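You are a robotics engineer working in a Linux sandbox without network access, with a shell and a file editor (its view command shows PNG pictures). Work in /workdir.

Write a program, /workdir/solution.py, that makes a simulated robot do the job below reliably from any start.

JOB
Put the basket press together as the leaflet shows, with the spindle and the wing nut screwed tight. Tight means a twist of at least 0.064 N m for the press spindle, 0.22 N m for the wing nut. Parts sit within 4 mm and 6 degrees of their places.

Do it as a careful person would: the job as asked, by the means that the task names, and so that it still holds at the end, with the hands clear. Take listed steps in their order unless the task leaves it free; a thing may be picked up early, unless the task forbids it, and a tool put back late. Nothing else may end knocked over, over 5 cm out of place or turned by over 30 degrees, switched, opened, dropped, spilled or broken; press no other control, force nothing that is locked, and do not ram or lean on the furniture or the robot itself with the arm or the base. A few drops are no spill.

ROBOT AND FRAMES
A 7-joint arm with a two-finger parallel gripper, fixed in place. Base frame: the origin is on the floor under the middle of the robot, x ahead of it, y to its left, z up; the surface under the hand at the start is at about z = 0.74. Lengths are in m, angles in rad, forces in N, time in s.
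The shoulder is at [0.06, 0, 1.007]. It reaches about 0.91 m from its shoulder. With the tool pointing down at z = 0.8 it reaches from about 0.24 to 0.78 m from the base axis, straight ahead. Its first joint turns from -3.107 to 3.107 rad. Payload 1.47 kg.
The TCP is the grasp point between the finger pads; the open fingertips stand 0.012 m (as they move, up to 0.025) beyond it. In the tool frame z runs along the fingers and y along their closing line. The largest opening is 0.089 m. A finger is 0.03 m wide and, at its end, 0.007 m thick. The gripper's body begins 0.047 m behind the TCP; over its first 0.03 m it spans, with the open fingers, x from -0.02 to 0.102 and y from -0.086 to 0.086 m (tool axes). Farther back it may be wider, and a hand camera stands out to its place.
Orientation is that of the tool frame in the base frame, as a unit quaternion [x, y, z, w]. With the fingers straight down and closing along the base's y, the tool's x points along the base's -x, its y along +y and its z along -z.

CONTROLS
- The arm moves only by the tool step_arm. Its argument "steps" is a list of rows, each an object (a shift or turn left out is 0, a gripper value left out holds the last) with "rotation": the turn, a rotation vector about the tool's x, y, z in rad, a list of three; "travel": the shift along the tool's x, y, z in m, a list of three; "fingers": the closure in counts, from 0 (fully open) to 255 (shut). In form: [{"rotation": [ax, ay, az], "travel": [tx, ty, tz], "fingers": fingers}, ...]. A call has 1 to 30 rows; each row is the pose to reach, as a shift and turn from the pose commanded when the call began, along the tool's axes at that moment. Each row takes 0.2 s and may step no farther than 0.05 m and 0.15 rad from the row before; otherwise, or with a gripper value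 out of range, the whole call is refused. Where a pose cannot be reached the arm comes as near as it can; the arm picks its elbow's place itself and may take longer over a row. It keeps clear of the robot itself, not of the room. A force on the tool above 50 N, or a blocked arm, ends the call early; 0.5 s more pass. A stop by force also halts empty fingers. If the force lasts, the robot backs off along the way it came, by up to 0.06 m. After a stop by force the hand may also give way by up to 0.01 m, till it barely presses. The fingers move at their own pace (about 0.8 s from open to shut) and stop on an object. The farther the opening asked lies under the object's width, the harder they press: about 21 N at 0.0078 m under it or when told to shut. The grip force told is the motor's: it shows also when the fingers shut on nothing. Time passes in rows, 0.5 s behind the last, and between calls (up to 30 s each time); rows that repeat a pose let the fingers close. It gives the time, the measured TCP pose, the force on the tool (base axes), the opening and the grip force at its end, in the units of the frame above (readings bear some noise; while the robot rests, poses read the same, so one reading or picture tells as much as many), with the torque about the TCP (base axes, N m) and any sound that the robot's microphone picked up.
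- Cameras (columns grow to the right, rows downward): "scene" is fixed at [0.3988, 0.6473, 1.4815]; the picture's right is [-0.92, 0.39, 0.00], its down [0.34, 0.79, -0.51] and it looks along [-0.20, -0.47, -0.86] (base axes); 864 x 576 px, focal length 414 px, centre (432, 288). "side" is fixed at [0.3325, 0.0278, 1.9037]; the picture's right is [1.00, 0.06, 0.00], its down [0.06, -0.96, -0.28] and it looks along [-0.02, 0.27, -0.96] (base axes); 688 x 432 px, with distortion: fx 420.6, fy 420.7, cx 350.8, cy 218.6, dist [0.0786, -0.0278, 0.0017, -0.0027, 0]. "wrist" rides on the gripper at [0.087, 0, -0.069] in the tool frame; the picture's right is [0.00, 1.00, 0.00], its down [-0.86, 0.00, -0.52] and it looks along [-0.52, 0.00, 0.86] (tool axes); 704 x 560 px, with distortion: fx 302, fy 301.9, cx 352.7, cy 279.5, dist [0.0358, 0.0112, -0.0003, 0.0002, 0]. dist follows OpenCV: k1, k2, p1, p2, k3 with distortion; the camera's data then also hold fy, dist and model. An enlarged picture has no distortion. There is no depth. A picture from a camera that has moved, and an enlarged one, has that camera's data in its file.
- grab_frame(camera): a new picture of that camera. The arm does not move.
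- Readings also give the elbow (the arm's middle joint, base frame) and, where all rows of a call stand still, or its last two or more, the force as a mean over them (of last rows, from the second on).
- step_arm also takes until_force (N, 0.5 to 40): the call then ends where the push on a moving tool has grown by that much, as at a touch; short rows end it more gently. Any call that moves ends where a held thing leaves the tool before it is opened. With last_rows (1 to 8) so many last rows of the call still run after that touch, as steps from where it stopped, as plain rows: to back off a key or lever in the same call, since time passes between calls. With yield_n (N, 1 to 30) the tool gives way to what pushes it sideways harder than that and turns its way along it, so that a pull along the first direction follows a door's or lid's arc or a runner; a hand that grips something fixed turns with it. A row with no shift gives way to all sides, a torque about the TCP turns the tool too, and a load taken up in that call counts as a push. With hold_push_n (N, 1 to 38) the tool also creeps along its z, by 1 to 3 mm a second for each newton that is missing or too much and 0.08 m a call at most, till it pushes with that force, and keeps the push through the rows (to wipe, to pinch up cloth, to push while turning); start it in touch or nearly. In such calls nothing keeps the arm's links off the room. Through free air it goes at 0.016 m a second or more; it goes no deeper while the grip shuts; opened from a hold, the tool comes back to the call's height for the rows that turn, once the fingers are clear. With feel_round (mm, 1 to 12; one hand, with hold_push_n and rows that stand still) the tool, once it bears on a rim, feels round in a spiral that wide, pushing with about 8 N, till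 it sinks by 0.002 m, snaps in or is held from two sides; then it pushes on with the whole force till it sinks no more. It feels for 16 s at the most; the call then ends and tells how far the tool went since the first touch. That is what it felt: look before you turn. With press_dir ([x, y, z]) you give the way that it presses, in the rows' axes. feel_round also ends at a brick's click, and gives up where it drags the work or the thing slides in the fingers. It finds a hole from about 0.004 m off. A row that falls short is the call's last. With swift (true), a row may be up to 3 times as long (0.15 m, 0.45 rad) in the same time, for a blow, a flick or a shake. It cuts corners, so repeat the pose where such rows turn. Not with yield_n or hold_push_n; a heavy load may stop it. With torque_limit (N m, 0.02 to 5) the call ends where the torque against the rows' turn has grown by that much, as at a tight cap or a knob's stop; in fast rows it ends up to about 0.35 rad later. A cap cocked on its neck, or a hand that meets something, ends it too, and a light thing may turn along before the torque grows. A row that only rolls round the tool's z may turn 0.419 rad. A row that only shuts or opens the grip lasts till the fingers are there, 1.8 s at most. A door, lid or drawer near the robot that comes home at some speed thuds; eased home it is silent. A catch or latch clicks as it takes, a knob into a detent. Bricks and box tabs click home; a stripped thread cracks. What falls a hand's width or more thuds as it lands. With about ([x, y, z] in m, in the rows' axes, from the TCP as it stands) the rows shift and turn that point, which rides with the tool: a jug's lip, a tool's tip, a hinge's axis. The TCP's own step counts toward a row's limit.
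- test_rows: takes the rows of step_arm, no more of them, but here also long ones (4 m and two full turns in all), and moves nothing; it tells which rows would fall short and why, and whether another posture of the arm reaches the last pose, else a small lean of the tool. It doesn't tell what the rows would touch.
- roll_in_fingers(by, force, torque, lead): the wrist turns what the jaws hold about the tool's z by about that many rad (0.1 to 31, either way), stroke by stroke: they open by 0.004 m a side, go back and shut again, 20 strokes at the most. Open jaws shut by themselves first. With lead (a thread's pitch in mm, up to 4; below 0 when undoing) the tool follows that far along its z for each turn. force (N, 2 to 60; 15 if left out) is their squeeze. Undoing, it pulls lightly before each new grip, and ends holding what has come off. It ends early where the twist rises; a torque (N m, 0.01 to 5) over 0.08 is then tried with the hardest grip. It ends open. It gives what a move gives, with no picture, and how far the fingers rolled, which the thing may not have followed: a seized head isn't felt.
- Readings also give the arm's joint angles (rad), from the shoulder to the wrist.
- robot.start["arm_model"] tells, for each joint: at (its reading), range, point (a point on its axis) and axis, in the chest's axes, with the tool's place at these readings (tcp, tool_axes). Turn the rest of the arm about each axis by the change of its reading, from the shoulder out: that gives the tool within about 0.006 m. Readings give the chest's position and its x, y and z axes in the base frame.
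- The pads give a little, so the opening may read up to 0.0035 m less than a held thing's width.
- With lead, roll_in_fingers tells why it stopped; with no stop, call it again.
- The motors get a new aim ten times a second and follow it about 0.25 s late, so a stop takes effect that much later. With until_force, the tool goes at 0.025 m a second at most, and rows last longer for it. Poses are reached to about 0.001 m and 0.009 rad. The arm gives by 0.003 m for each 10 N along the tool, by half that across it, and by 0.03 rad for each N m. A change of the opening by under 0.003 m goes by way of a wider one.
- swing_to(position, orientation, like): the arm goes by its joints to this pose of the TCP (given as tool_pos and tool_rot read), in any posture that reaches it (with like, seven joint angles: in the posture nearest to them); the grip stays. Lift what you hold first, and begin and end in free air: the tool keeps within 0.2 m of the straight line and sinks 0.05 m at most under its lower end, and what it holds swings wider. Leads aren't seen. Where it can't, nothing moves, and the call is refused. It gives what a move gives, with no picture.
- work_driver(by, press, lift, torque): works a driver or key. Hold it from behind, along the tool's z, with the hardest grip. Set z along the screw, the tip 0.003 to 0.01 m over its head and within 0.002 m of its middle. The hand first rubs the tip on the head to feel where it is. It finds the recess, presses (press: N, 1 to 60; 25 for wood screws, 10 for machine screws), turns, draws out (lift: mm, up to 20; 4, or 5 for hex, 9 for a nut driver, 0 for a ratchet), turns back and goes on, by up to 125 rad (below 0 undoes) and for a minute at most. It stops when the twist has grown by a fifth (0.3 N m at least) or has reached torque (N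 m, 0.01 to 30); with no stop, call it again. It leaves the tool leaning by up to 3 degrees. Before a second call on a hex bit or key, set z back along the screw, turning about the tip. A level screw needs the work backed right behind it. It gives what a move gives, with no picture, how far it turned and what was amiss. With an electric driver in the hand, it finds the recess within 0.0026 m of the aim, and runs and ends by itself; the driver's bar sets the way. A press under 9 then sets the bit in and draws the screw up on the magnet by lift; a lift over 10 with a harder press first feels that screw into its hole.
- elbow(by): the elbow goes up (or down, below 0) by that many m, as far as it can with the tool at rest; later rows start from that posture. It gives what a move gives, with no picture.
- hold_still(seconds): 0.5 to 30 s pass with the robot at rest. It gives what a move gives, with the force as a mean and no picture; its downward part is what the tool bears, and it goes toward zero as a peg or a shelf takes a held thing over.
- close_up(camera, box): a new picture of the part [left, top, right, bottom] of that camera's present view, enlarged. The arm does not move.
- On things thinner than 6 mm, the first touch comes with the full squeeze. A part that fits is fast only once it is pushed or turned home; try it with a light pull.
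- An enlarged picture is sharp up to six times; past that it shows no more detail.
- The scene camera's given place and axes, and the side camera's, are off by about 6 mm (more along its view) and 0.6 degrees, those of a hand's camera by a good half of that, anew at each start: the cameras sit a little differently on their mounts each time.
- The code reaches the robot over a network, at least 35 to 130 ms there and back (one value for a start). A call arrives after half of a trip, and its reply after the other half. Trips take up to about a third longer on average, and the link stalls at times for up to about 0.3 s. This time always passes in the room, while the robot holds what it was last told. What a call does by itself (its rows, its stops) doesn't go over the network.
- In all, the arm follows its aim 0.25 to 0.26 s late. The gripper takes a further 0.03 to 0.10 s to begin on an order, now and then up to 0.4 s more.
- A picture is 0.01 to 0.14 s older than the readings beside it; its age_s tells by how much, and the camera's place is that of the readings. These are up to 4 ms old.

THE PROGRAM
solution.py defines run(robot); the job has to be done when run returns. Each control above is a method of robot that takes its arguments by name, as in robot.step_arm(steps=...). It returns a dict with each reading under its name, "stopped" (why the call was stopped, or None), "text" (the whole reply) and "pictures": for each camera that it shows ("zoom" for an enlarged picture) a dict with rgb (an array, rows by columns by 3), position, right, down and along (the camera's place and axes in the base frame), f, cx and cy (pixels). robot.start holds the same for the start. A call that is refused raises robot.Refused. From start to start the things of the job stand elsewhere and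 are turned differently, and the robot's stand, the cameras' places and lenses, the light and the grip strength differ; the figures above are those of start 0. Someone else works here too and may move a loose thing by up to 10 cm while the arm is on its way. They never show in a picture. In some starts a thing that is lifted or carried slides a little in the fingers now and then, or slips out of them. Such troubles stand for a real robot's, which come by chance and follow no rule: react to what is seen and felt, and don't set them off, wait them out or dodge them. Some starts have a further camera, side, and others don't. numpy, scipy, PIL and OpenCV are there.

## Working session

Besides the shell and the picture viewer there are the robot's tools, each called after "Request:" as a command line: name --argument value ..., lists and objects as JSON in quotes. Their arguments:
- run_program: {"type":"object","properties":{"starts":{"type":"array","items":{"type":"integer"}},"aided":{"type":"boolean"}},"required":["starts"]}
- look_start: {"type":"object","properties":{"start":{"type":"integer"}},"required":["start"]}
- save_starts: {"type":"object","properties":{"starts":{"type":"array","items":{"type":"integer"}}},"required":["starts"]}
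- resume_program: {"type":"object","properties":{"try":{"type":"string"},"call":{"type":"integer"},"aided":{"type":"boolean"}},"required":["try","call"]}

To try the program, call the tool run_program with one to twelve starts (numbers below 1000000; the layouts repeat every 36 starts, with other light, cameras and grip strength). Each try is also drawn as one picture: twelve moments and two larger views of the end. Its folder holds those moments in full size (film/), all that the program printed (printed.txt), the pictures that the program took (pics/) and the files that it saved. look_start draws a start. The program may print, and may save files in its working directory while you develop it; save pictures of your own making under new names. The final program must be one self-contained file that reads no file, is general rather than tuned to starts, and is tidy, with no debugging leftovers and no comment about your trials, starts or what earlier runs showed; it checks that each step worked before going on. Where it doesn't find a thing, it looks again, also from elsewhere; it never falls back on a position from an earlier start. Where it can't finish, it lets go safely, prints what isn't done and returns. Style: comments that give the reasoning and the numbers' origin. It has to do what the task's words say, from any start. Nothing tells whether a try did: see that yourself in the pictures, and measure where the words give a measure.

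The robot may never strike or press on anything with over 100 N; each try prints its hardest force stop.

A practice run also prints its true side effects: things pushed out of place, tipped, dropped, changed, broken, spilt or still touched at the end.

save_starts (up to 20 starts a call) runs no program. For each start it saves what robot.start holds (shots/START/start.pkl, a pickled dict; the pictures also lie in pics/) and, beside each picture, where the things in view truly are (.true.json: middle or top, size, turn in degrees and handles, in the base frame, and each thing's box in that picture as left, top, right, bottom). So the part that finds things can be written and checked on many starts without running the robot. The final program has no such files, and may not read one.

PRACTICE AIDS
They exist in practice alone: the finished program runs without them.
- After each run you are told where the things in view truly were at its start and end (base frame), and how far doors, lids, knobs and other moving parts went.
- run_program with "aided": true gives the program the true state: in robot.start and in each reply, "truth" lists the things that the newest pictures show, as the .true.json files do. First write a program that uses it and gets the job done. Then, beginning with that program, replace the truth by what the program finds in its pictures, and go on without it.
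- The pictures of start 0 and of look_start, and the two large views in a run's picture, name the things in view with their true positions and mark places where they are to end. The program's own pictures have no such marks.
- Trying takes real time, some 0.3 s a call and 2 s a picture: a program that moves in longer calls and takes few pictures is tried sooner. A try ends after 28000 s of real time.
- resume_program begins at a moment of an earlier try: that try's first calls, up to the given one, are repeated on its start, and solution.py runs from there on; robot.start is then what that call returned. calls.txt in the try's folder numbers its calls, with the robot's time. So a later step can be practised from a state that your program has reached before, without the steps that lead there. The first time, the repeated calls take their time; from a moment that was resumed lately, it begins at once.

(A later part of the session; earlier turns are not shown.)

```bash
cd /workdir; ls; ls dev dev/src; wc -l dev/src/*.py; cat dev/build.py
```

```text
dev
pics
runs
shots
solution.py
start0
dev:
a.jpg
anyhow.pkl
anyhow2.pkl
b.jpg
base0.py
build.py
c.jpg
cal23.pkl
cases.py
d.jpg
d1.py
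devtail.py
e.jpg
e1.py
e10.py
e11.py
e12.py
e13.py
e14.py
e2.py
e3.py
e4.py
e5.py
e6.py
e7.py
e8.py
e9.py
ed.py
fit0.py
h.py
held.pkl
held_res.pkl
io0.py
kin0.py
last.sh
lastpics.py
leaf.png
lib.py
m_pan.py
m_rest.py
m_scene0.jpg
m_scene1.jpg
m_scene2.jpg
m_scene3.jpg
m_side0.jpg
m_side1.jpg
m_side2.jpg
m_side3.jpg
m_st.py
mont.py
pics.py
seated.pkl
show.py
slides.py
src
src_v1
src_v2
src_v3
src_v4
src_v5
src_v6
src_v7
src_v8
src_v9
stats.py
t1.py
t10.py
t11.py
t12.py
t13.py
t14.py
t15.py
t16.py
t17.py
t18.py
t19.py
t2.py
t20.py
t21.py
t22.py
t23.py
t24.py
t25.py
t26.py
t27.py
t28.py
t29.py
t3.py
t30.py
t31.py
t32.py
t33.py
t34.py
t35.py
t36.py
t37.py
t38.py
t39.py
t4.py
t40.py
t41.py
t42.py
t43.py
t44.py
t45.py
t46.py
t47.py
t48.py
t49.py
t5.py
t50.py
t51.py
t52.py
t53.py
t54.py
t6.py
t7.py
t8.py
t9.py
top23.jpg
top29.jpg
truth.py
x1.py
x10.py
x11.py
x2.py
x3.py
x4.py
x5.py
x6.py
x7.py
x8.py
x9.py

dev/src:
10_geometry.py
20_parts.py
30_vision.py
40_bench.py
50_arm.py
60_plan.py
70_job.py
80_press.py
   191 dev/src/10_geometry.py
   265 dev/src/20_parts.py
   310 dev/src/30_vision.py
   294 dev/src/40_bench.py
   154 dev/src/50_arm.py
   336 dev/src/60_plan.py
   407 dev/src/70_job.py
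   257 dev/src/80_press.py
  2214 total
"""build.py final | dev [RUN CALL] [x=experiment.py]"""
import sys,glob,base64,re
src=''.join(open(f).read() for f in sorted(glob.glob('/workdir/dev/src/*.py')))
a=[x for x in sys.argv[1:] if not x.startswith('x=')]; xs=[x[2:] for x in sys.argv if x.startswith('x=')]
if a[0]=='final': src=''.join(l for l in src.splitlines(True) if not l.rstrip().endswith('#dev'))
else:
    blob=base64.b64encode(open(f'/workdir/runs/{a[1]}/state_{a[2]}.z','rb').read()).decode() if len(a)>1 else ''
    src+=f'\nRESUME={blob!r}\nRESUME_CALL={a[2] if len(a)>1 else 0}\n'+open('/workdir/dev/devtail.py').read()+''.join(open('/workdir/dev/'+x).read() for x in xs)
compile(src,'solution.py','exec'); open('/workdir/solution.py','w').write(src); print(len(src.splitlines()),'lines')
```

```bash
cd /workdir/dev/src; cat 10_geometry.py 20_parts.py
```

```text
import collections
import contextlib
import copy
import functools
import itertools

import cv2
import numpy as np
from scipy.ndimage import distance_transform_edt, gaussian_filter1d, map_coordinates
from scipy.optimize import least_squares
from scipy.spatial.transform import Rotation

PI = np.pi
UP = np.array([0.0, 0.0, 1.0])


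# ---------------------------------------------------------------------------
# Poses (4 x 4 matrices) and solids
# ---------------------------------------------------------------------------

def turn(axis, angle):
    """Rotation matrix about the x (0), y (1) or z (2) axis."""
    return Rotation.from_rotvec(np.eye(3)[axis] * angle).as_matrix()


def pose(p=(0, 0, 0), R=np.eye(3)):
    T = np.eye(4)
    T[:3, :3], T[:3, 3] = R, p
    return T


def upright(p, yaw=0.0):
    return pose(p, turn(2, yaw))


def spin(angle):
    return upright((0, 0, 0), angle)


def shifted(T, by):
    return pose(T[:3, 3] + by, T[:3, :3])


def at_height(T, z):
    return shifted(T, (z - T[2, 3]) * UP)


def inverse(T):
    return pose(-T[:3, :3].T @ T[:3, 3], T[:3, :3].T)


def apply(T, points):
    return np.asarray(points) @ T[:3, :3].T + T[:3, 3]


def rotvec(R):
    return Rotation.from_matrix(R[:3, :3]).as_rotvec()


def yaw_of(T):
    return np.arctan2(T[1, 0] - T[0, 1], T[0, 0] + T[1, 1])


def lean_of(T):
    return np.arccos(np.clip(T[2, 2], -1, 1))


def wrap(angle, period=2 * PI):
    return (angle + period / 2) % period - period / 2


def level(angle):
    """Level unit vector with this heading."""
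    return np.array([np.cos(angle), np.sin(angle), 0.0])


def length(v):
    return np.linalg.norm(v, axis=-1)


def apart(A, B):
    """Level distance between two poses."""
    return length(A[:2, 3] - B[:2, 3])


def close(A, B, shift, angle):
    """Whether two poses differ by less than this shift and this angle."""
    return length(A[:3, 3] - B[:3, 3]) < shift and length(rotvec(inverse(A) @ B)) < angle


def ramp(x, low, high):
    return np.clip((x - low) / (high - low), 0, 1)


CUBE = np.array(list(itertools.product((-1, 1), repeat=3)))
DRUM = np.array([level(k * PI / 8) + z * UP for k in range(16) for z in (-1, 1)])


class Solids:
    """A set of boxes and tubes, for clearances and for what hides what.

    Each has a pose, three half sizes and, for a tube, the radius of the middle of its wall (below 0
    for a box); the first half size of a tube is half its wall. skin holds points on the surfaces.
    """

    def __init__(self, poses=(), halves=(), radii=(), skin=()):
        self.poses, self.halves = np.reshape(poses, (-1, 4, 4)), np.reshape(halves, (-1, 3))
        self.radii, self.skin = np.reshape(radii, -1), np.reshape(skin, (-1, 3))

    def __add__(self, other):
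        return joined([self, other])

    def at(self, T):
        return Solids(T @ self.poses, self.halves, self.radii, apply(T, self.skin))

    def lowest(self, T):
        """The height of the lowest point, with the set at T."""
        return (self.skin @ T[2, :3]).min() + T[2, 3]

    def near(self, points, within):
        """Those solids that may come within this distance of the points."""
        centres = self.poses[:, :3, 3]
        sizes = self.halves + np.maximum(self.radii, 0)[:, None] * [1, 1, 0]
        reach = np.einsum('nij,nj->ni', abs(self.poses[:, :3, :3]), sizes) + within
        keep = ((centres + reach > points.min(0)) & (centres - reach < points.max(0))).all(1)
        return Solids(self.poses[keep], self.halves[keep], self.radii[keep])

    def distance(self, points):
        """Distance of each point from the nearest solid, below 0 inside one."""
        local = self.poses[:, :3, :3].transpose(0, 2, 1) @ (points.T - self.poses[:, :3, 3:])
        tubes = self.radii >= 0
        local[tubes, 0] = np.sqrt(local[tubes, 0] ** 2 + local[tubes, 1] ** 2) - self.radii[tubes, None]
        local[tubes, 1] = 0
        out = abs(local) - self.halves[..., None]
        return (np.sqrt((np.maximum(out, 0) ** 2).sum(1)) + np.minimum(out.max(1), 0)).min(0, initial=1)

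    def gap(self, other, most=0.03):
        """The least distance from another set, or most if it is more."""
        for one, points in ((self, other.skin), (other, self.skin)):
            if len(one.skin):
                points = points[((points > one.skin.min(0) - most) & (points < one.skin.max(0) + most)).all(1)]
                if len(points):
                    most = min(most, one.near(points, most).distance(points).min())
        return most

    def hide(self, points, eye):
        """Which of the points can't be seen from eye: each ray is walked in steps that skip no solid."""
        solids = self.near(np.vstack([points, eye]), 0)
        ways = length(eye - points)
        rays = (eye - points) / ways[:, None]
        gone = np.full(len(points), 0.002)
        hidden = np.zeros(len(points), bool)
        for _ in range(40):
            live = ~hidden & (gone < ways)
            gap = solids.distance(points[live] + gone[live, None] * rays[live])
            hidden[live] = gap < -0.0002
            gone[live] += np.maximum(gap, 0.0015)
        return hidden

    def corners(self):
        """For each solid, the points that span its hull."""
        for T, half, radius in zip(self.poses, self.halves, self.radii):
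            yield apply(T, CUBE * half if radius < 0 else DRUM * [radius + half[0], radius + half[0], half[2]])


def joined(sets):
    sets = [Solids(), *sets]
    return Solids(*(np.concatenate([getattr(one, name) for one in sets])
                    for name in ('poses', 'halves', 'radii', 'skin')))


def spaced(low, high, pitch=0.012):
    return np.linspace(low, high, int(np.ceil((high - low) / pitch)) + 1)


def spans(ranges):
    """Rows of a lower and an upper bound; a single number stands for minus and plus that."""
    return np.array([(-one, one) if np.isscalar(one) else sorted(one) for one in ranges])


def box(xs, ys, zs):
    bounds = spans([xs, ys, zs])
    grid = np.array(list(itertools.product(*(spaced(*pair) for pair in bounds))))
    return Solids(pose(bounds.mean(1)), np.ptp(bounds, axis=1) / 2, -1, grid[(grid[..., None] == bounds).any((1, 2))])


def tube(radius, bottom, top, bore=0.0):
    wall = (radius - bore) / 2 if bore else radius
    skin = [r * level(angle) + z * UP for r in spaced(bore, radius) for z in spaced(bottom, top)
            if r == radius or z in (bottom, top) for angle in np.linspace(0, 2 * PI, int(r * 600) + 6)]
    return Solids(pose((bottom + top) / 2 * UP), (wall, wall, (top - bottom) / 2), radius - wall, skin)


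# ---------------------------------------------------------------------------
# The kit. Sizes were measured in enlarged pictures; each part's origin is the middle of its
# underside, with z up as the leaflet shows it.
# ---------------------------------------------------------------------------

TABLE = 0.74                       # as the task gives it; the calibration corrects what is seen of it
FLOOR = 0.045                      # of the pan, above the table
SOCKET_RING, SOCKET_TOP = 0.062, 0.067
STAVE_SHOULDER, STAVE_TOP = 0.094, 0.110
RACK_FLOOR, RACK_TOP = 0.006, 0.028
RACK_HOLES = [(0.046 * (i - 2.5), y) for i in range(6) for y in (-0.032, 0.032)]
STAND_FLOOR, STAND_TOP = 0.004, 0.040
SPINDLE_LENGTH, TAPER, CHAMFER = 0.196, 0.006, 0.003      # it is tapered at its top, chamfered at its foot
BORE = 0.0088                      # radius of the holes that go over the spindle, under their chamfers
ROUNDED = 0.0007                   # by so much a rounded corner shifts the edge that one sees
PITCH = 0.003                      # of the spindle's thread
SPINDLE_LOOSE, SPINDLE_HOME = 0.0403, 0.0293       # the height of its foot in the pan, set in and screwed down
NUT_LOOSE = 0.2103                 # the height of the wing nut where the thread begins
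SURE = 0.5                         # a part's edges find a support of 0.6 to 0.9 where it is, up to 0.45 in clutter


def circle(radius, z, ridge=False):
    """Samples of an edge: a row for each, with its place, its direction and whether it is a bright line."""
    angles = np.linspace(0, 2 * PI, int(np.clip(radius * 1500, 20, 100)), endpoint=False)
    c, s, one = np.cos(angles), np.sin(angles), np.ones_like(angles)
    return np.c_[radius * c, radius * s, z * one, -s, c, 0 * one, ridge * one]


def line(*corners, pitch=0.004, ridge=False):
    """Samples of the straight edges from corner to corner."""
    rows = []
    for a, b in zip(np.array(corners[:-1], float), np.array(corners[1:], float)):
        count = max(2, int(length(b - a) / pitch))
        for share in np.arange(1, count + 1) / (count + 1):
            rows.append(np.r_[a + share * (b - a), (b - a) / length(b - a), ridge])
    return np.array(rows)


def frame(x, y, z, **how):
    return line((-x, -y, z), (x, -y, z), (x, y, z), (-x, y, z), (-x, -y, z), **how)


def posts(x, y, bottom, top, **how):
    return np.vstack([line((i, j, bottom), (i, j, top), **how) for i in (-x, x) for j in (-y, y)])


def moved(edges, T):
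    return np.c_[apply(T, edges[:, :3]), edges[:, 3:6] @ T[:3, :3].T, edges[:, 6]]


def both_ways(edges):
    return np.vstack([edges, moved(edges, spin(PI))])


class Shape:
    """A part's solids and edges, and how to spot it: by its colour at the height of its main face.

    flanks are round walls (radius and height of the lower rim, then of the upper), whose outline depends
    on the view; period is the turn after which the part looks the same (0: it is round); blur is what it
    takes to make its outline smooth; sure is the support above which it is taken to be there.
    """

    def __init__(self, solids, edges, colour, face, flanks=(), period=0.0, blur=0.0005, sure=SURE):
        self.solids, self.edges, self.flanks, self.period = solids, np.vstack(edges), flanks, period
        self.colour, self.face, self.blur, self.sure = colour, face, blur, sure
        self.radius, self.height = length(solids.skin[:, :2]).max(), solids.skin[:, 2].max()
        self.outline = Solids(solids.poses, solids.halves + UP, solids.radii)      # as it is seen from above, at z = 0
        self.standing, self.rest = self, np.eye(4)

    def edges_from(self, eye):
        edges = [self.edges]
        for lower, bottom, upper, top in self.flanks:
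            at_eye = lower + (upper - lower) * (eye[2] - bottom) / (top - bottom)
            if abs(at_eye) < length(eye[:2]):
                for angle in np.arctan2(eye[1], eye[0]) + np.arccos(at_eye / length(eye[:2])) * np.array([1, -1]):
                    edges.append(line(lower * level(angle) + bottom * UP, upper * level(angle) + top * UP,
                                      pitch=0.004 if lower == upper else 0.001))
        return np.vstack(edges)


class Fallen(Shape):
    """A long part that lies along x with its foot ahead, turned by roll about its length.

    rest is the frame of the standing part in this one.
    """

    def __init__(self, standing, roll, width, height, colour, **more):
        rest = pose((standing.height / 2, 0, height / 2), turn(1, -PI / 2) @ turn(2, roll))
        super().__init__(standing.solids.at(rest), [moved(standing.edges, rest)], colour, height, period=PI, **more)
        self.outline = self.solids.at(pose(-height / 2 * UP))
        self.standing, self.rest, self.width = standing, rest, width

    def edges_from(self, eye):
        return moved(self.standing.edges_from(apply(inverse(self.rest), eye)), self.rest)


def socket_pose(k):
    """Of a stave in socket k, in the pan's frame, whose x points along the spout."""
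    return spin(k * PI / 6) @ upright((SOCKET_RING, 0, FLOOR), PI / 2)


def ring_shape(radius, height, colour):
    return Shape(tube(radius, 0, height),
                 [circle(radius, height - ROUNDED), circle(radius, ROUNDED), circle(BORE, height - 0.0018)],
                 colour, height, [(radius, 0, radius, height)])


PAN = Shape(
    tube(0.098, 0, FLOOR - 0.002) + tube(0.1, 0.04, 0.059, bore=0.0958) + box((0.1, 0.124), 0.012, (0, 0.056))
    + tube(0.0708, 0.04, SOCKET_TOP - 0.001, bore=0.0535)
    + joined(box((0.085, 0.106), 0.012, (0, 0.02)).at(spin(foot)) for foot in (PI / 3, PI, -PI / 3)),
    [circle(0.1, 0.059), circle(0.0958, 0.059), circle(0.0083, FLOOR - 0.001)]
    + [moved(frame(0.0132, 0.0082, SOCKET_TOP - FLOOR, pitch=0.006, ridge=True), socket_pose(k)) for k in range(12)],
    'red', 0.055, period=2 * PI)
DISC = Shape(
    tube(0.0505, 0, 0.003) + tube(0.014, 0, 0.024),
    [circle(0.0505, 0), circle(0.0505, 0.003), circle(0.014, 0.024 - ROUNDED), circle(BORE, 0.022)],
    'bright', 0.003, [(0.014, 0.003, 0.014, 0.024)], sure=0.72)        # the empty pan's rings pass for its edges up to 0.66
FOLLOWER = Shape(
    tube(0.054, 0, 0.016) + tube(0.021, 0, 0.074),
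    [circle(0.054, 0.016), circle(0.054, ROUNDED), circle(0.021, 0.074 - ROUNDED), circle(BORE, 0.072)],
    'wood', 0.016, [(0.021, 0.016, 0.021, 0.074)])
BLOCK = ring_shape(0.026, 0.022, 'brown')
WASHER = ring_shape(0.0188, 0.012, 'yellow')
HOOP = Shape(
    tube(0.069, 0, 0.015, bore=0.066) + box((0.069, 0.098), 0.007, (0.002, 0.013))
    + box((-0.098, -0.069), 0.007, (0.002, 0.013)),
    [circle(radius, z) for radius in (0.066, 0.069) for z in (0, 0.015)]
    + [both_ways(line((0.07, -0.007, z), (0.098, -0.007, z), (0.098, 0.007, z), (0.07, 0.007, z), pitch=0.003))
       for z in (0.002, 0.013)],
    'dark', 0.008, period=PI)
WING = [(0.015, 0.024), (0.032, 0.04), (0.044, 0.04), (0.044, 0.028)]       # a wing's back, from the hub outward
NUT = Shape(
    tube(0.015, 0, 0.026) + box(0.03, 0.004, (0.008, 0.024)) + box((0.032, 0.044), 0.004, (0.026, 0.04))
    + box((-0.044, -0.032), 0.004, (0.026, 0.04)),
    [circle(0.015, 0.026 - ROUNDED), circle(0.0084, 0.026), circle(0.015, ROUNDED)]
    + [both_ways(line(*[(x, y, z) for x, z in WING], pitch=0.003)) for y in (-0.004, 0.004)]
    + [both_ways(line((0.044, -0.004, 0.04), (0.044, 0.004, 0.04), pitch=0.002))],
    'red', 0.028, [(0.015, 0, 0.015, 0.026)], period=PI)
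STAVE = Shape(      # the foot is chamfered for 3 mm, the tenon for its last 6 mm
    box(0.011, 0.006, (0.003, STAVE_SHOULDER)) + box(0.011, 0.0025, (STAVE_SHOULDER, 0.104))
    + box(0.009, 0.001, (0, STAVE_TOP)),
    [posts(0.011, 0.006, 0.003, STAVE_SHOULDER, pitch=0.006), frame(0.011, 0.006, 0.003, pitch=0.002),
     frame(0.011, 0.006, STAVE_SHOULDER, pitch=0.003), frame(0.009, 0.001, STAVE_TOP, pitch=0.004)]
    + [line((0.011 * i, 0.0025 * j, STAVE_SHOULDER), (0.011 * i, 0.0025 * j, 0.104), (0.009 * i, 0.001 * j, STAVE_TOP),
            pitch=0.002) for i in (-1, 1) for j in (-1, 1)],
    'brown', STAVE_SHOULDER, period=PI)
RACK = Shape(
    box(0.143, 0.055, (0, RACK_TOP)),
    [frame(0.143, 0.055, z, pitch=0.008) for z in (0, RACK_TOP)]
    + [moved(frame(0.012, 0.007, RACK_TOP, pitch=0.006), pose((*hole, 0))) for hole in RACK_HOLES],
    'wood', RACK_TOP, period=PI)
STAND = Shape(
    box(0.04, 0.04, (0, STAND_TOP)),
    [frame(0.04, 0.04, 0), frame(0.04, 0.04, STAND_TOP), posts(0.04, 0.04, 0, STAND_TOP)],
    'wood', STAND_TOP, period=PI / 2)
SPINDLE = Shape(
    tube(0.0079, CHAMFER, SPINDLE_LENGTH - TAPER) + tube(0.0045, 0, SPINDLE_LENGTH),
    [circle(0.0049, SPINDLE_LENGTH), circle(0.0049, 0), circle(0.0079, CHAMFER)], 'bright', SPINDLE_LENGTH,
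    [(0.0079, CHAMFER, 0.0079, SPINDLE_LENGTH - TAPER), (0.0079, SPINDLE_LENGTH - TAPER, 0.0049, SPINDLE_LENGTH)])
# Grey on grey, the outline of the spindle is faint when it lies on the table.
FALLEN_SPINDLE = Fallen(SPINDLE, 0, 0.016, 0.016, 'rough', blur=2 / 3 * PITCH, sure=0.85 * SURE)
FALLEN = [Fallen(STAVE, PI / 2, 0.022, 0.012, 'brown'), Fallen(STAVE, 0, 0.012, 0.022, 'brown'), FALLEN_SPINDLE]


def spindle_end(taper):
    """The outline of the last 9 mm of the fallen spindle, with the end's face at the origin and facing x."""
    side = [(0, 0.0049, 0), *((-back, radius, 0) for back, radius
                              in zip(np.arange(taper, 0.0091, PITCH / 2), itertools.cycle((0.0079, 0.0067))))]
    return line(*(np.array(side[::-1]) * [1, -1, 1]), *side, pitch=0.0005)


# ---------------------------------------------------------------------------
# The hand and the arm
# ---------------------------------------------------------------------------

SHOULDER = np.array([0.06, 0.0, 1.007])
OPEN = 0.089
PINCH = 0.003      # the pads press hardest so far behind the fingertips: about this point a held part swings
FLIP = np.diag([1.0, -1.0, -1.0])
# The wrist camera in the tool frame, as the task gives it: its axes are right, down and along.
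MOUNT = pose((0.0867, 0, -0.0693), np.array([[0, 1, 0], [-0.8556, 0, -0.5176], [-0.5176, 0, 0.8556]]).T)
PICTURE, FOCUS = (704, 560), 302
# From arm_model: the wrist's centre lies so far behind the TCP and so far aside; the two links' lengths.
WRIST_BACK, WRIST_ASIDE, UPPER_ARM, FOREARM = 0.247, 0.076, 0.298, 0.351


def fingertip(width):
    """How far the fingertips stand beyond the TCP: they ride on links of 55 mm (12 mm open, 25 mm shut)."""
    return np.sqrt(0.055 ** 2 - (0.0355 - (OPEN - width) / 2) ** 2) - 0.030


# A finger from its tip on back, in stretches: half its breadth, its thickness, and where the stretch begins and ends.
PADS = ((0.015, 0.007, 0, 0.02), (0.015, 0.013, 0.02, 0.038))
LINKS = ((0.018, 0.034, 0.038, 0.07),)                     # with room to spare
LINKS_AS_SEEN = ((0.015, 0.013, 0.038, 0.048), (0.014, 0.018, 0.048, 0.054), (0.014, 0.026, 0.054, 0.06),
                 (0.014, 0.042, 0.06, 0.075))


@functools.lru_cache(None)
def finger_solids(width, links=LINKS):
    """Both fingers in the tool frame."""
    tip = fingertip(width)
    return joined(box(half, (side * width / 2, side * (width / 2 + thick)), (tip - front, tip - back))
                  for side in (-1, 1) for half, thick, front, back in PADS + links)


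PALM_AS_SEEN = box((-0.02, 0.021), 0.06, (-0.044, -0.09))
# The palm, the camera with its bracket, the gripper's body with the housing on its back, and the wrist.
HAND = (box((-0.02, 0.04), 0.06, (-0.047, -0.09)) + box((0.04, 0.108), 0.05, (-0.047, -0.105))
        + box((-0.065, 0.045), 0.055, (-0.09, -0.15)) + tube(0.05, -0.29, -0.15))


def hand_pose(p, yaw, tilt=0.0):
    """Fingers down, the camera on the side that yaw points to; a tilt swings the fingertips that way."""
    return pose(p, turn(2, yaw) @ FLIP @ turn(1, tilt))


def polar(p):
    """Distance and heading of a point from the arm's first axis."""
    return length(p[:2] - SHOULDER[:2]), np.arctan2(p[1] - SHOULDER[1], p[0] - SHOULDER[0])


def cartesian(distance, heading, z):
    return SHOULDER * [1, 1, 0] + distance * level(heading) + z * UP


def wrist_of(T):
    behind = T[:3, 3] - WRIST_BACK * T[:3, 2]
    out = behind - SHOULDER
    out -= (out @ T[:3, 2]) * T[:3, 2]
    return behind - WRIST_ASIDE * out / length(out)


def slack(T):
    """How much farther the arm could stretch at this pose."""
    return UPPER_ARM + FOREARM - length(wrist_of(T) - SHOULDER)


def forearm_line(T):
    """Points along the forearm, with the elbow up."""
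    wrist = wrist_of(T)
    span = min(length(wrist - SHOULDER), UPPER_ARM + FOREARM - 1e-6)
    along = (wrist - SHOULDER) / length(wrist - SHOULDER)
    across = UP - along[2] * along
    ahead = (span ** 2 + UPPER_ARM ** 2 - FOREARM ** 2) / (2 * span)
    elbow = SHOULDER + ahead * along + np.sqrt(max(0, UPPER_ARM ** 2 - ahead ** 2)) * across / length(across)
    return np.linspace(wrist, elbow, 12)


def roll_of(T):
    """How far the hand is turned against the arm, anticlockwise from above; 0 with the camera outward."""
    return wrap(yaw_of(T[:3, :3] @ FLIP) - polar(T[:3, 3])[1])


def to_joint_like(T):
    """A pose as distance, heading, height, roll and lean: straight lines in these suit the arm."""
    (distance, heading), roll = polar(T[:3, 3]), roll_of(T)
    return np.r_[distance, heading, T[2, 3], roll, rotvec(turn(2, -heading - roll) @ T[:3, :3] @ FLIP)]


def from_joint_like(c):
    return pose(cartesian(*c[:3]), turn(2, c[1] + c[3]) @ Rotation.from_rotvec(c[4:]).as_matrix() @ FLIP)
```

```bash
cd /workdir/dev/src; cat 30_vision.py
```

```text
# ---------------------------------------------------------------------------
# Seeing: colours say roughly where a part is, its edges say exactly
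# ---------------------------------------------------------------------------

FAINT = 0.012      # the weakest edge that counts, in log brightness a pixel: some three times the grain


class View:
    """A picture of the wrist camera. error (shift, turn) is how the camera really sits on its mount."""

    def __init__(self, picture, width, error):
        axes = np.array([picture['right'], picture['down'], picture['along']]).T
        self.told = pose(picture['position'], Rotation.from_matrix(axes).as_matrix())
        self.tool = self.told @ inverse(MOUNT)
        self.pinch = apply(self.tool, (fingertip(width) - PINCH) * UP)
        self.f = picture['f']
        self.centre = np.array([picture['cx'], picture['cy']]) - 0.5
        self.size = np.array(picture['rgb'].shape[1::-1])
        self.hand = (finger_solids(round(width, 3), LINKS_AS_SEEN) + PALM_AS_SEEN).at(self.tool)
        # Logarithms make the light's strength and cast mere offsets; the 10 calms the grain in dark places.
        self.rgb = cv2.GaussianBlur(picture['rgb'].astype('f4'), (0, 0), 0.8) + 10
        red, green, blue = np.log(self.rgb).transpose(2, 0, 1)
        self.image = np.dstack([(red + green + blue) / 3, red - green, green - blue])
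        self.slopes, self.colours = {}, None
        self.correct(error)

    def correct(self, error):
        self.camera = self.told @ pose(error[:3], Rotation.from_rotvec(error[3:]).as_matrix())
        self.eye = self.camera[:3, 3]

    def pixels(self, points):
        local = (points - self.eye) @ self.camera[:3, :3]
        return local[..., :2] / np.maximum(local[..., 2:], 1e-3) * self.f + self.centre

    def shows(self, pixels):
        return ((pixels > 3) & (pixels < self.size - 4)).all(-1)

    def scale(self, point):
        """Pixels to the metre at this point."""
        return self.f / max(0.03, (point - self.eye) @ self.camera[:3, 2])

    def normals(self, edges):
        along = self.pixels(edges[..., :3] + 1e-4 * edges[..., 3:6]) - self.pixels(edges[..., :3])
        return along[..., ::-1] * [-1, 1] / (length(along)[..., None] + 1e-12)

    def octave(self, point, blur):
        """The octave of blur that comes nearest to so many metres at this point."""
        return int(np.clip(np.round(np.log2(blur * self.scale(point))), 0, 3))

    def slope(self, octave):
        """The structure tensor (xx, xy, yy) of the picture, blurred by 2 ** octave pixels."""
        if octave not in self.slopes:
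            image = cv2.GaussianBlur(self.image, (0, 0), 2.0 ** octave)
            down, right = np.gradient(image * 2.0 ** octave, axis=(0, 1))
            tensor = np.dstack([(right * right).sum(2), (right * down).sum(2), (down * down).sum(2)])
            self.slopes[octave] = cv2.GaussianBlur(tensor, (0, 0), 0.7 * 2.0 ** octave)
        return self.slopes[octave]

    def mask(self, solids, grown):
        """The pixels that these solids cover, and so many more all round."""
        mask = np.zeros(self.size[::-1], 'u1')
        for corners in solids.corners():
            if ((corners - self.eye) @ self.camera[:3, 2]).min() > 0:
                cv2.fillConvexPoly(mask, cv2.convexHull(np.clip(self.pixels(corners), -1e4, 1e4).astype('i4')), 1)
        return cv2.dilate(mask, np.ones((2 * grown + 1,) * 2)) > 0


def sample(image, pixels):
    """The image at these pixels (an array with one or two leading axes), 0 outside."""
    grid = np.atleast_3d(pixels.astype('f4').T).T if pixels.ndim < 3 else pixels.astype('f4')
    values = cv2.remap(image, np.ascontiguousarray(grid), None, cv2.INTER_LINEAR)
    return values.reshape(pixels.shape[:-1] + image.shape[2:])


def seen_edges(shape, T, view, others):
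    """The part's edges (in its own frame) that the view shows when it stands at T."""
    edges = shape.edges_from(apply(inverse(T), view.eye))
    edges = edges[view.shows(view.pixels(apply(T, edges[:, :3])))]
    if not len(edges):
        return edges
    return edges[~(shape.solids.at(T) + others + view.hand).hide(apply(T, edges[:, :3]), view.eye)]


def edges_in(views, shape, T, others):
    """Pairs of a view and the edges that it shows, for the views that show any."""
    seen = [(view, seen_edges(shape, T, view, others)) for view in views]
    return [(view, edges) for view, edges in seen if len(edges)]


def find_edges(view, edges, within):
    """For each edge sample, the offset (pixels, along its normal) and strength of the picture's edge there."""
    pixels, normals = view.pixels(edges[:, :3]), view.normals(edges)
    steps = np.arange(-within - 3, within + 3.01, 0.5)
    across = pixels[:, None] + steps[:, None] * normals[:, None]
    along = normals[:, None, ::-1] * [-1, 1]
    # Plain values here: on logarithms a blurred edge would seem shifted to its dark side.
    profile = sum(sample(view.rgb, across + k * along) for k in (-1.5, 0, 1.5))
    profile /= profile.mean(1, keepdims=True) + 1e-6
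    light = profile.mean(2)
    strength = length(np.gradient(np.dstack([light, 1.5 * np.diff(profile)]), 0.5, axis=1))
    ridge = gaussian_filter1d(light, 1.5, axis=1) - gaussian_filter1d(light, 4, axis=1)
    strength = np.where(edges[:, 6:] > 0, np.maximum(ridge, 0), strength)
    left, middle, right = strength[:, :-2], strength[:, 1:-1], strength[:, 2:]
    steps = steps[1:-1]
    peaks = (middle >= left) & (middle >= right) & (abs(steps) <= within)
    best = (np.sqrt(middle) * peaks * np.exp(-0.5 * (steps / within) ** 2)).argmax(1)[:, None]
    a, b, c, peak = (np.take_along_axis(x, best, 1)[:, 0] for x in (left, middle, right, peaks))
    offset = steps[best[:, 0]] + 0.5 * np.clip(0.5 * (a - c) / (a - 2 * b + c - 1e-9), -1, 1)
    return pixels + offset[:, None] * normals, normals, b * peak * view.shows(pixels)


def nudged(T, step, frame):
    """T shifted and turned by step: six numbers, along and about the axes of frame."""
    return frame @ pose(step[:3], Rotation.from_rotvec(step[3:6]).as_matrix()) @ inverse(frame) @ T


def agreement(view, edges, shifts, octave):
    """For each shift and edge sample, how well the picture has an edge of that direction there (-1 to 1).

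    It saturates, so a faint edge counts nearly as a strong one, and grain or clutter gives 0 on average.
    """
    xx, xy, yy = sample(view.slope(octave), view.pixels(edges[..., :3] + shifts[:, None])).transpose(2, 0, 1)
    x, y = np.moveaxis(view.normals(edges), -1, 0)
    return (2 * (x * x * xx + 2 * x * y * xy + y * y * yy) - xx - yy) / (xx + yy + (2 * FAINT) ** 2)


def search(shape, T, views, others, ranges, frame=None, step=0.002):
    """Try all poses on a grid within six ranges of T; the one whose edges lie best on the pictures'."""
    frame = pose(T[:3, 3]) if frame is None else frame
    extent = apply(inverse(frame) @ T, shape.edges[:, :3])
    levers = [1, 1, 1] + [length(np.cross(axis, extent)).max() for axis in np.eye(3)]
    grids = [np.linspace(low, high, 2 * int(np.ceil((high - low) / 2 * lever / step)) + 1)
             for (low, high), lever in zip(spans(ranges), levers)]
    shifts = np.array(list(itertools.product(*grids[:3]))) @ frame[:3, :3].T
    seen = [(view, edges[::1 + len(edges) // 400]) for view, edges in edges_in(views, shape, T, others)]
    best, best_score = T, 0
    for turns in itertools.product(*grids[3:]):
        turned, score = nudged(T, np.r_[0, 0, 0, turns], frame), np.zeros(len(shifts))
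        for view, edges in seen:
            score += agreement(view, moved(edges, turned), shifts, view.octave(T[:3, 3], 0.6 * step)).sum(1)
        if score.max() > best_score:
            best, best_score = shifted(turned, shifts[score.argmax()]), score.max()
    return best


def support_of(shape, T, seen):
    """How well the pictures bear out the edges seen of a part at T: 0 for none, 1 for all of them."""
    scores = [agreement(view, moved(edges, T), np.zeros((1, 3)), view.octave(T[:3, 3], shape.blur))[0]
              for view, edges in seen]
    return sum(score.sum() for score in scores) / max(25, sum(map(len, scores)))


def refine(shape, T, views, others, free, frame=None, within=0.003, error=None):
    """Fit the part's edges to the pictures. free says how far each of the pose's six numbers may well be off.

    Returns the pose and its support. With error (changed in place), the camera's seat on its mount is fitted too.
    """
    frame = pose(T[:3, 3]) if frame is None else frame
    spreads = np.r_[free, [0.005] * 3 + [0.01] * 3] if error is not None else np.array(free, float)
    used = np.flatnonzero(spreads)
    total = np.zeros(len(spreads))

    def misses(step, found):
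        if error is not None:
            for view in views:
                view.correct(error + step[6:])
        moved_to = nudged(T, step, frame)
        return np.concatenate([((view.pixels(apply(moved_to, edges[:, :3])) - pixels) * normals).sum(1)
                               for (view, edges), (pixels, normals, _) in zip(seen, found)])

    for share in (1, 0.7, 0.5, 0.35, 0.25, 0.2, 0.2):
        if share in (1, 0.5):
            seen = edges_in(views, shape, T, others)
        if not seen:
            return T, 0.0
        widths = [max(1.5, share * within * view.scale(T[:3, 3])) for view, _ in seen]
        found = [find_edges(view, moved(edges, T), width) for (view, edges), width in zip(seen, widths)]
        strong = np.concatenate([strength > FAINT for _, _, strength in found])
        width = np.concatenate([np.full(len(edges), w) for (_, edges), w in zip(seen, widths)])
        miss = misses(0 * total, found)
        slopes = np.array([(misses(1e-6 * np.eye(len(total))[i], found) - miss) / 1e-6 for i in used]).T
        prior = np.diag(4 / spreads[used] ** 2)      # neighbouring samples err alike, so each counts for less
        step = np.zeros(len(total))
        for _ in range(5):
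            weights = strong / (1 + ((miss + slopes @ step[used]) / (0.35 * width)) ** 2)
            step[used] = -np.linalg.solve(slopes.T @ (slopes * weights[:, None]) + prior,
                                          slopes.T @ (weights * miss) + prior @ total[used])
        T, total = nudged(T, step, frame), total + step
        if error is not None:
            error += step[6:]
    return T, support_of(shape, T, seen)


def likeliest(fits, gain):
    """Of these fits, the likeliest first, a later one is believed only if its support is better by gain."""
    return fits[np.argmax([support - k * gain for k, (_, support) in enumerate(fits)])]


def colours_of(view, table):
    """How much each pixel looks like each of the kit's colours, from its tint against the table's.

    In log(R/G), log(G/B) from the table's: red paint (0.5 and up, 0.1), brass (0.2, 0.5 and up), oak
    (0.35, 0.4), pale wood (0.19, 0.2), floor and leaflet (0.12, 0.12 at most), steel (0, 0).
    """
    if view.colours is None:
        light, a, b = (view.image - np.r_[0, table].astype('f4')).transpose(2, 0, 1)
        hand = view.mask(view.hand, 4)
        tint = np.maximum(abs(a), abs(b))
        grey = ((tint < 0.04) & ~hand).astype('f4')
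        grey *= abs(light - np.median(light[grey > 0] if grey.any() else light)) < 0.3
        span = (view.size // 8 | 1).tolist()
        lighter = light - cv2.blur(light * grey, span) / (cv2.blur(grey, span) + 1e-6)
        red, yellow = ramp(a - b, 0.18, 0.3), ramp(b - a, 0.14, 0.26)
        warm = np.minimum(a, b) * (1 - red) * (1 - yellow)
        # A thread's shading runs both along and across it; a seam's or an edge's only across.
        xx, xy, yy = cv2.GaussianBlur(view.slope(0), (0, 0), 1.5).transpose(2, 0, 1)
        crossed = np.sqrt(np.maximum(xx + yy - np.hypot(xx - yy, 2 * xy), 0) / 2)
        view.colours = dict(
            seen=~hand, red=red, yellow=yellow, wood=ramp(warm, 0.115, 0.15), brown=ramp(warm, 0.21, 0.27),
            bright=ramp(lighter, 0.06, 0.16) * ramp(-tint, -0.13, -0.09),
            dark=ramp(-lighter, 0.1, 0.4) * ramp(-tint, -0.13, -0.09),
            rough=ramp(crossed, 0.4 * FAINT, 0.9 * FAINT) * ramp(-tint, -0.13, -0.09),
            bare=ramp(-tint, -0.06, -0.04) * (abs(lighter) < 0.25))
        view.colours = {name: (values * ~hand).astype('f4') for name, values in view.colours.items()}
    return view.colours


CELL = 0.003       # of the maps of the table
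MAP_X, MAP_Y = np.arange(-0.3, 1.15, CELL), np.arange(-1.0, 1.1, CELL)     # all that the arm could reach in front


def map_of(views, table, colour, z, hiding):
    """The mean of a colour over the views, on the level plane at z, where the hiding solids don't cover it."""
    points = np.dstack(np.meshgrid(MAP_X, MAP_Y, [z], indexing='ij')).reshape(len(MAP_X), len(MAP_Y), 3)
    total, count = 0, 0
    for view in views:
        colours = colours_of(view, table)
        seen = colours['seen'] * ~view.mask(hiding, 3)
        values = sample(np.dstack([colours[colour] * seen, seen]), view.pixels(points))
        total, count = total + values[..., 0], count + values[..., 1]
    return total / np.maximum(count, 0.5)


def candidates(shape, views, table, hiding, likely, z=TABLE, count=4):
    """Poses at height z at which the part's colour fills its outline and stops there: (score, pose), the best first.

    likely weighs the map's cells.
    """
    colour = map_of(views, table, shape.colour, z + shape.face, hiding)
    steps = np.arange(-int(shape.radius / CELL) - 8, int(shape.radius / CELL) + 9) * CELL
    cells = np.array(list(itertools.product(steps, steps, [0])))
    yaws = np.arange(0, shape.period, max(0.1, 0.008 / shape.radius)) if 0 < shape.period <= PI else [0.0]
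    scores = []
    for yaw in yaws:
        gap = shape.outline.at(spin(yaw)).distance(cells).reshape(len(steps), -1)
        inside, around = gap < 0.001, (gap > 0.007) & (gap < 0.02)
        scores.append(cv2.filter2D(colour, -1, inside / inside.sum() - around / around.sum()))
    score, turned = np.max(scores, 0) * likely, np.argmax(scores, 0)
    found = []
    while len(found) < count and score.max() > 0.2:
        i, j = np.unravel_index(score.argmax(), score.shape)
        found.append((score[i, j], upright((MAP_X[i], MAP_Y[j], z), yaws[turned[i, j]])))
        score[np.hypot(MAP_X[:, None] - MAP_X[i], MAP_Y - MAP_Y[j]) < min(shape.radius + 0.01, 0.07)] = 0
    return found


GRAIN = 0.004      # of the voxels in which a fallen part is looked for


def guesses(shape, views, voxels, stain):
    """Poses in any attitude at which a part fills the stained voxels and has its edges on the pictures'.

    Many are drawn at random; ever fewer of the best are then bettered in ever smaller random steps.
    Returns the best that differ, as (score, pose).
    """
    random, middle = np.random.default_rng(0), pose(shape.height / 2 * UP)
    body = random.uniform(shape.solids.skin.min(0), shape.solids.skin.max(0), (5000, 3))
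    body = apply(inverse(middle), body[shape.solids.distance(body) < 0][:48])
    edges = moved(random.permutation(shape.edges)[:100], inverse(middle))
    levers = np.array([length(np.cross(axis, body)).max() for axis in np.eye(3)])

    def scores(R, p, blur):
        R, p = R.transpose(0, 2, 1), p[:, None]
        score = map_coordinates(stain, ((body @ R + p - voxels[0, 0, 0]) / GRAIN).T, order=1, cval=-2).mean(0)
        for view in views if blur else []:
            posed = np.dstack([edges[:, :3] @ R + p, edges[:, 3:6] @ R])
            score += agreement(view, posed, np.zeros((1, 3)), view.octave(p[0, 0], blur)).mean(1) / len(views)
        return score

    weights = np.maximum(stain.ravel(), 0.001) ** 3
    R = Rotation.from_quat(random.normal(size=(100000, 4))).as_matrix()
    p = random.choice(voxels.reshape(-1, 3), len(R), p=weights / weights.sum())
    p -= np.einsum('nij,nj->ni', R, random.choice(body, len(R)))
    best = scores(R, p, 0)
    for count, step, blur in (5000, 0.006, 0), (2500, 0.004, 0.003), (800, 0.002, 0.0015), (250, 0.001, 0.001):
        keep = np.argsort(-best)[:count]
        R, p, best = R[keep], p[keep], scores(R[keep], p[keep], blur)
        for _ in range(30):
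            turns, shifts = step * random.uniform(0, 1.4, (count, 1)) * random.normal(size=(2, count, 3))
            turned = R @ Rotation.from_rotvec(turns / levers).as_matrix()
            score = scores(turned, p + shifts, blur)
            better = score > best
            R[better], p[better], best[better] = turned[better], (p + shifts)[better], score[better]
    found, telling = [], slice(0 if shape.period else 2, 3)        # the axes that tell two attitudes apart
    for k in np.argsort(-best):
        if all(length(p[k] - p[i]) > 0.005 or abs(np.diag(R[k].T @ R[i]))[telling].min() < 0.96 for i in found):
            found.append(k)
    return [(best[k], pose(p[k], R[k]) @ inverse(middle)) for k in found[:8]]
```

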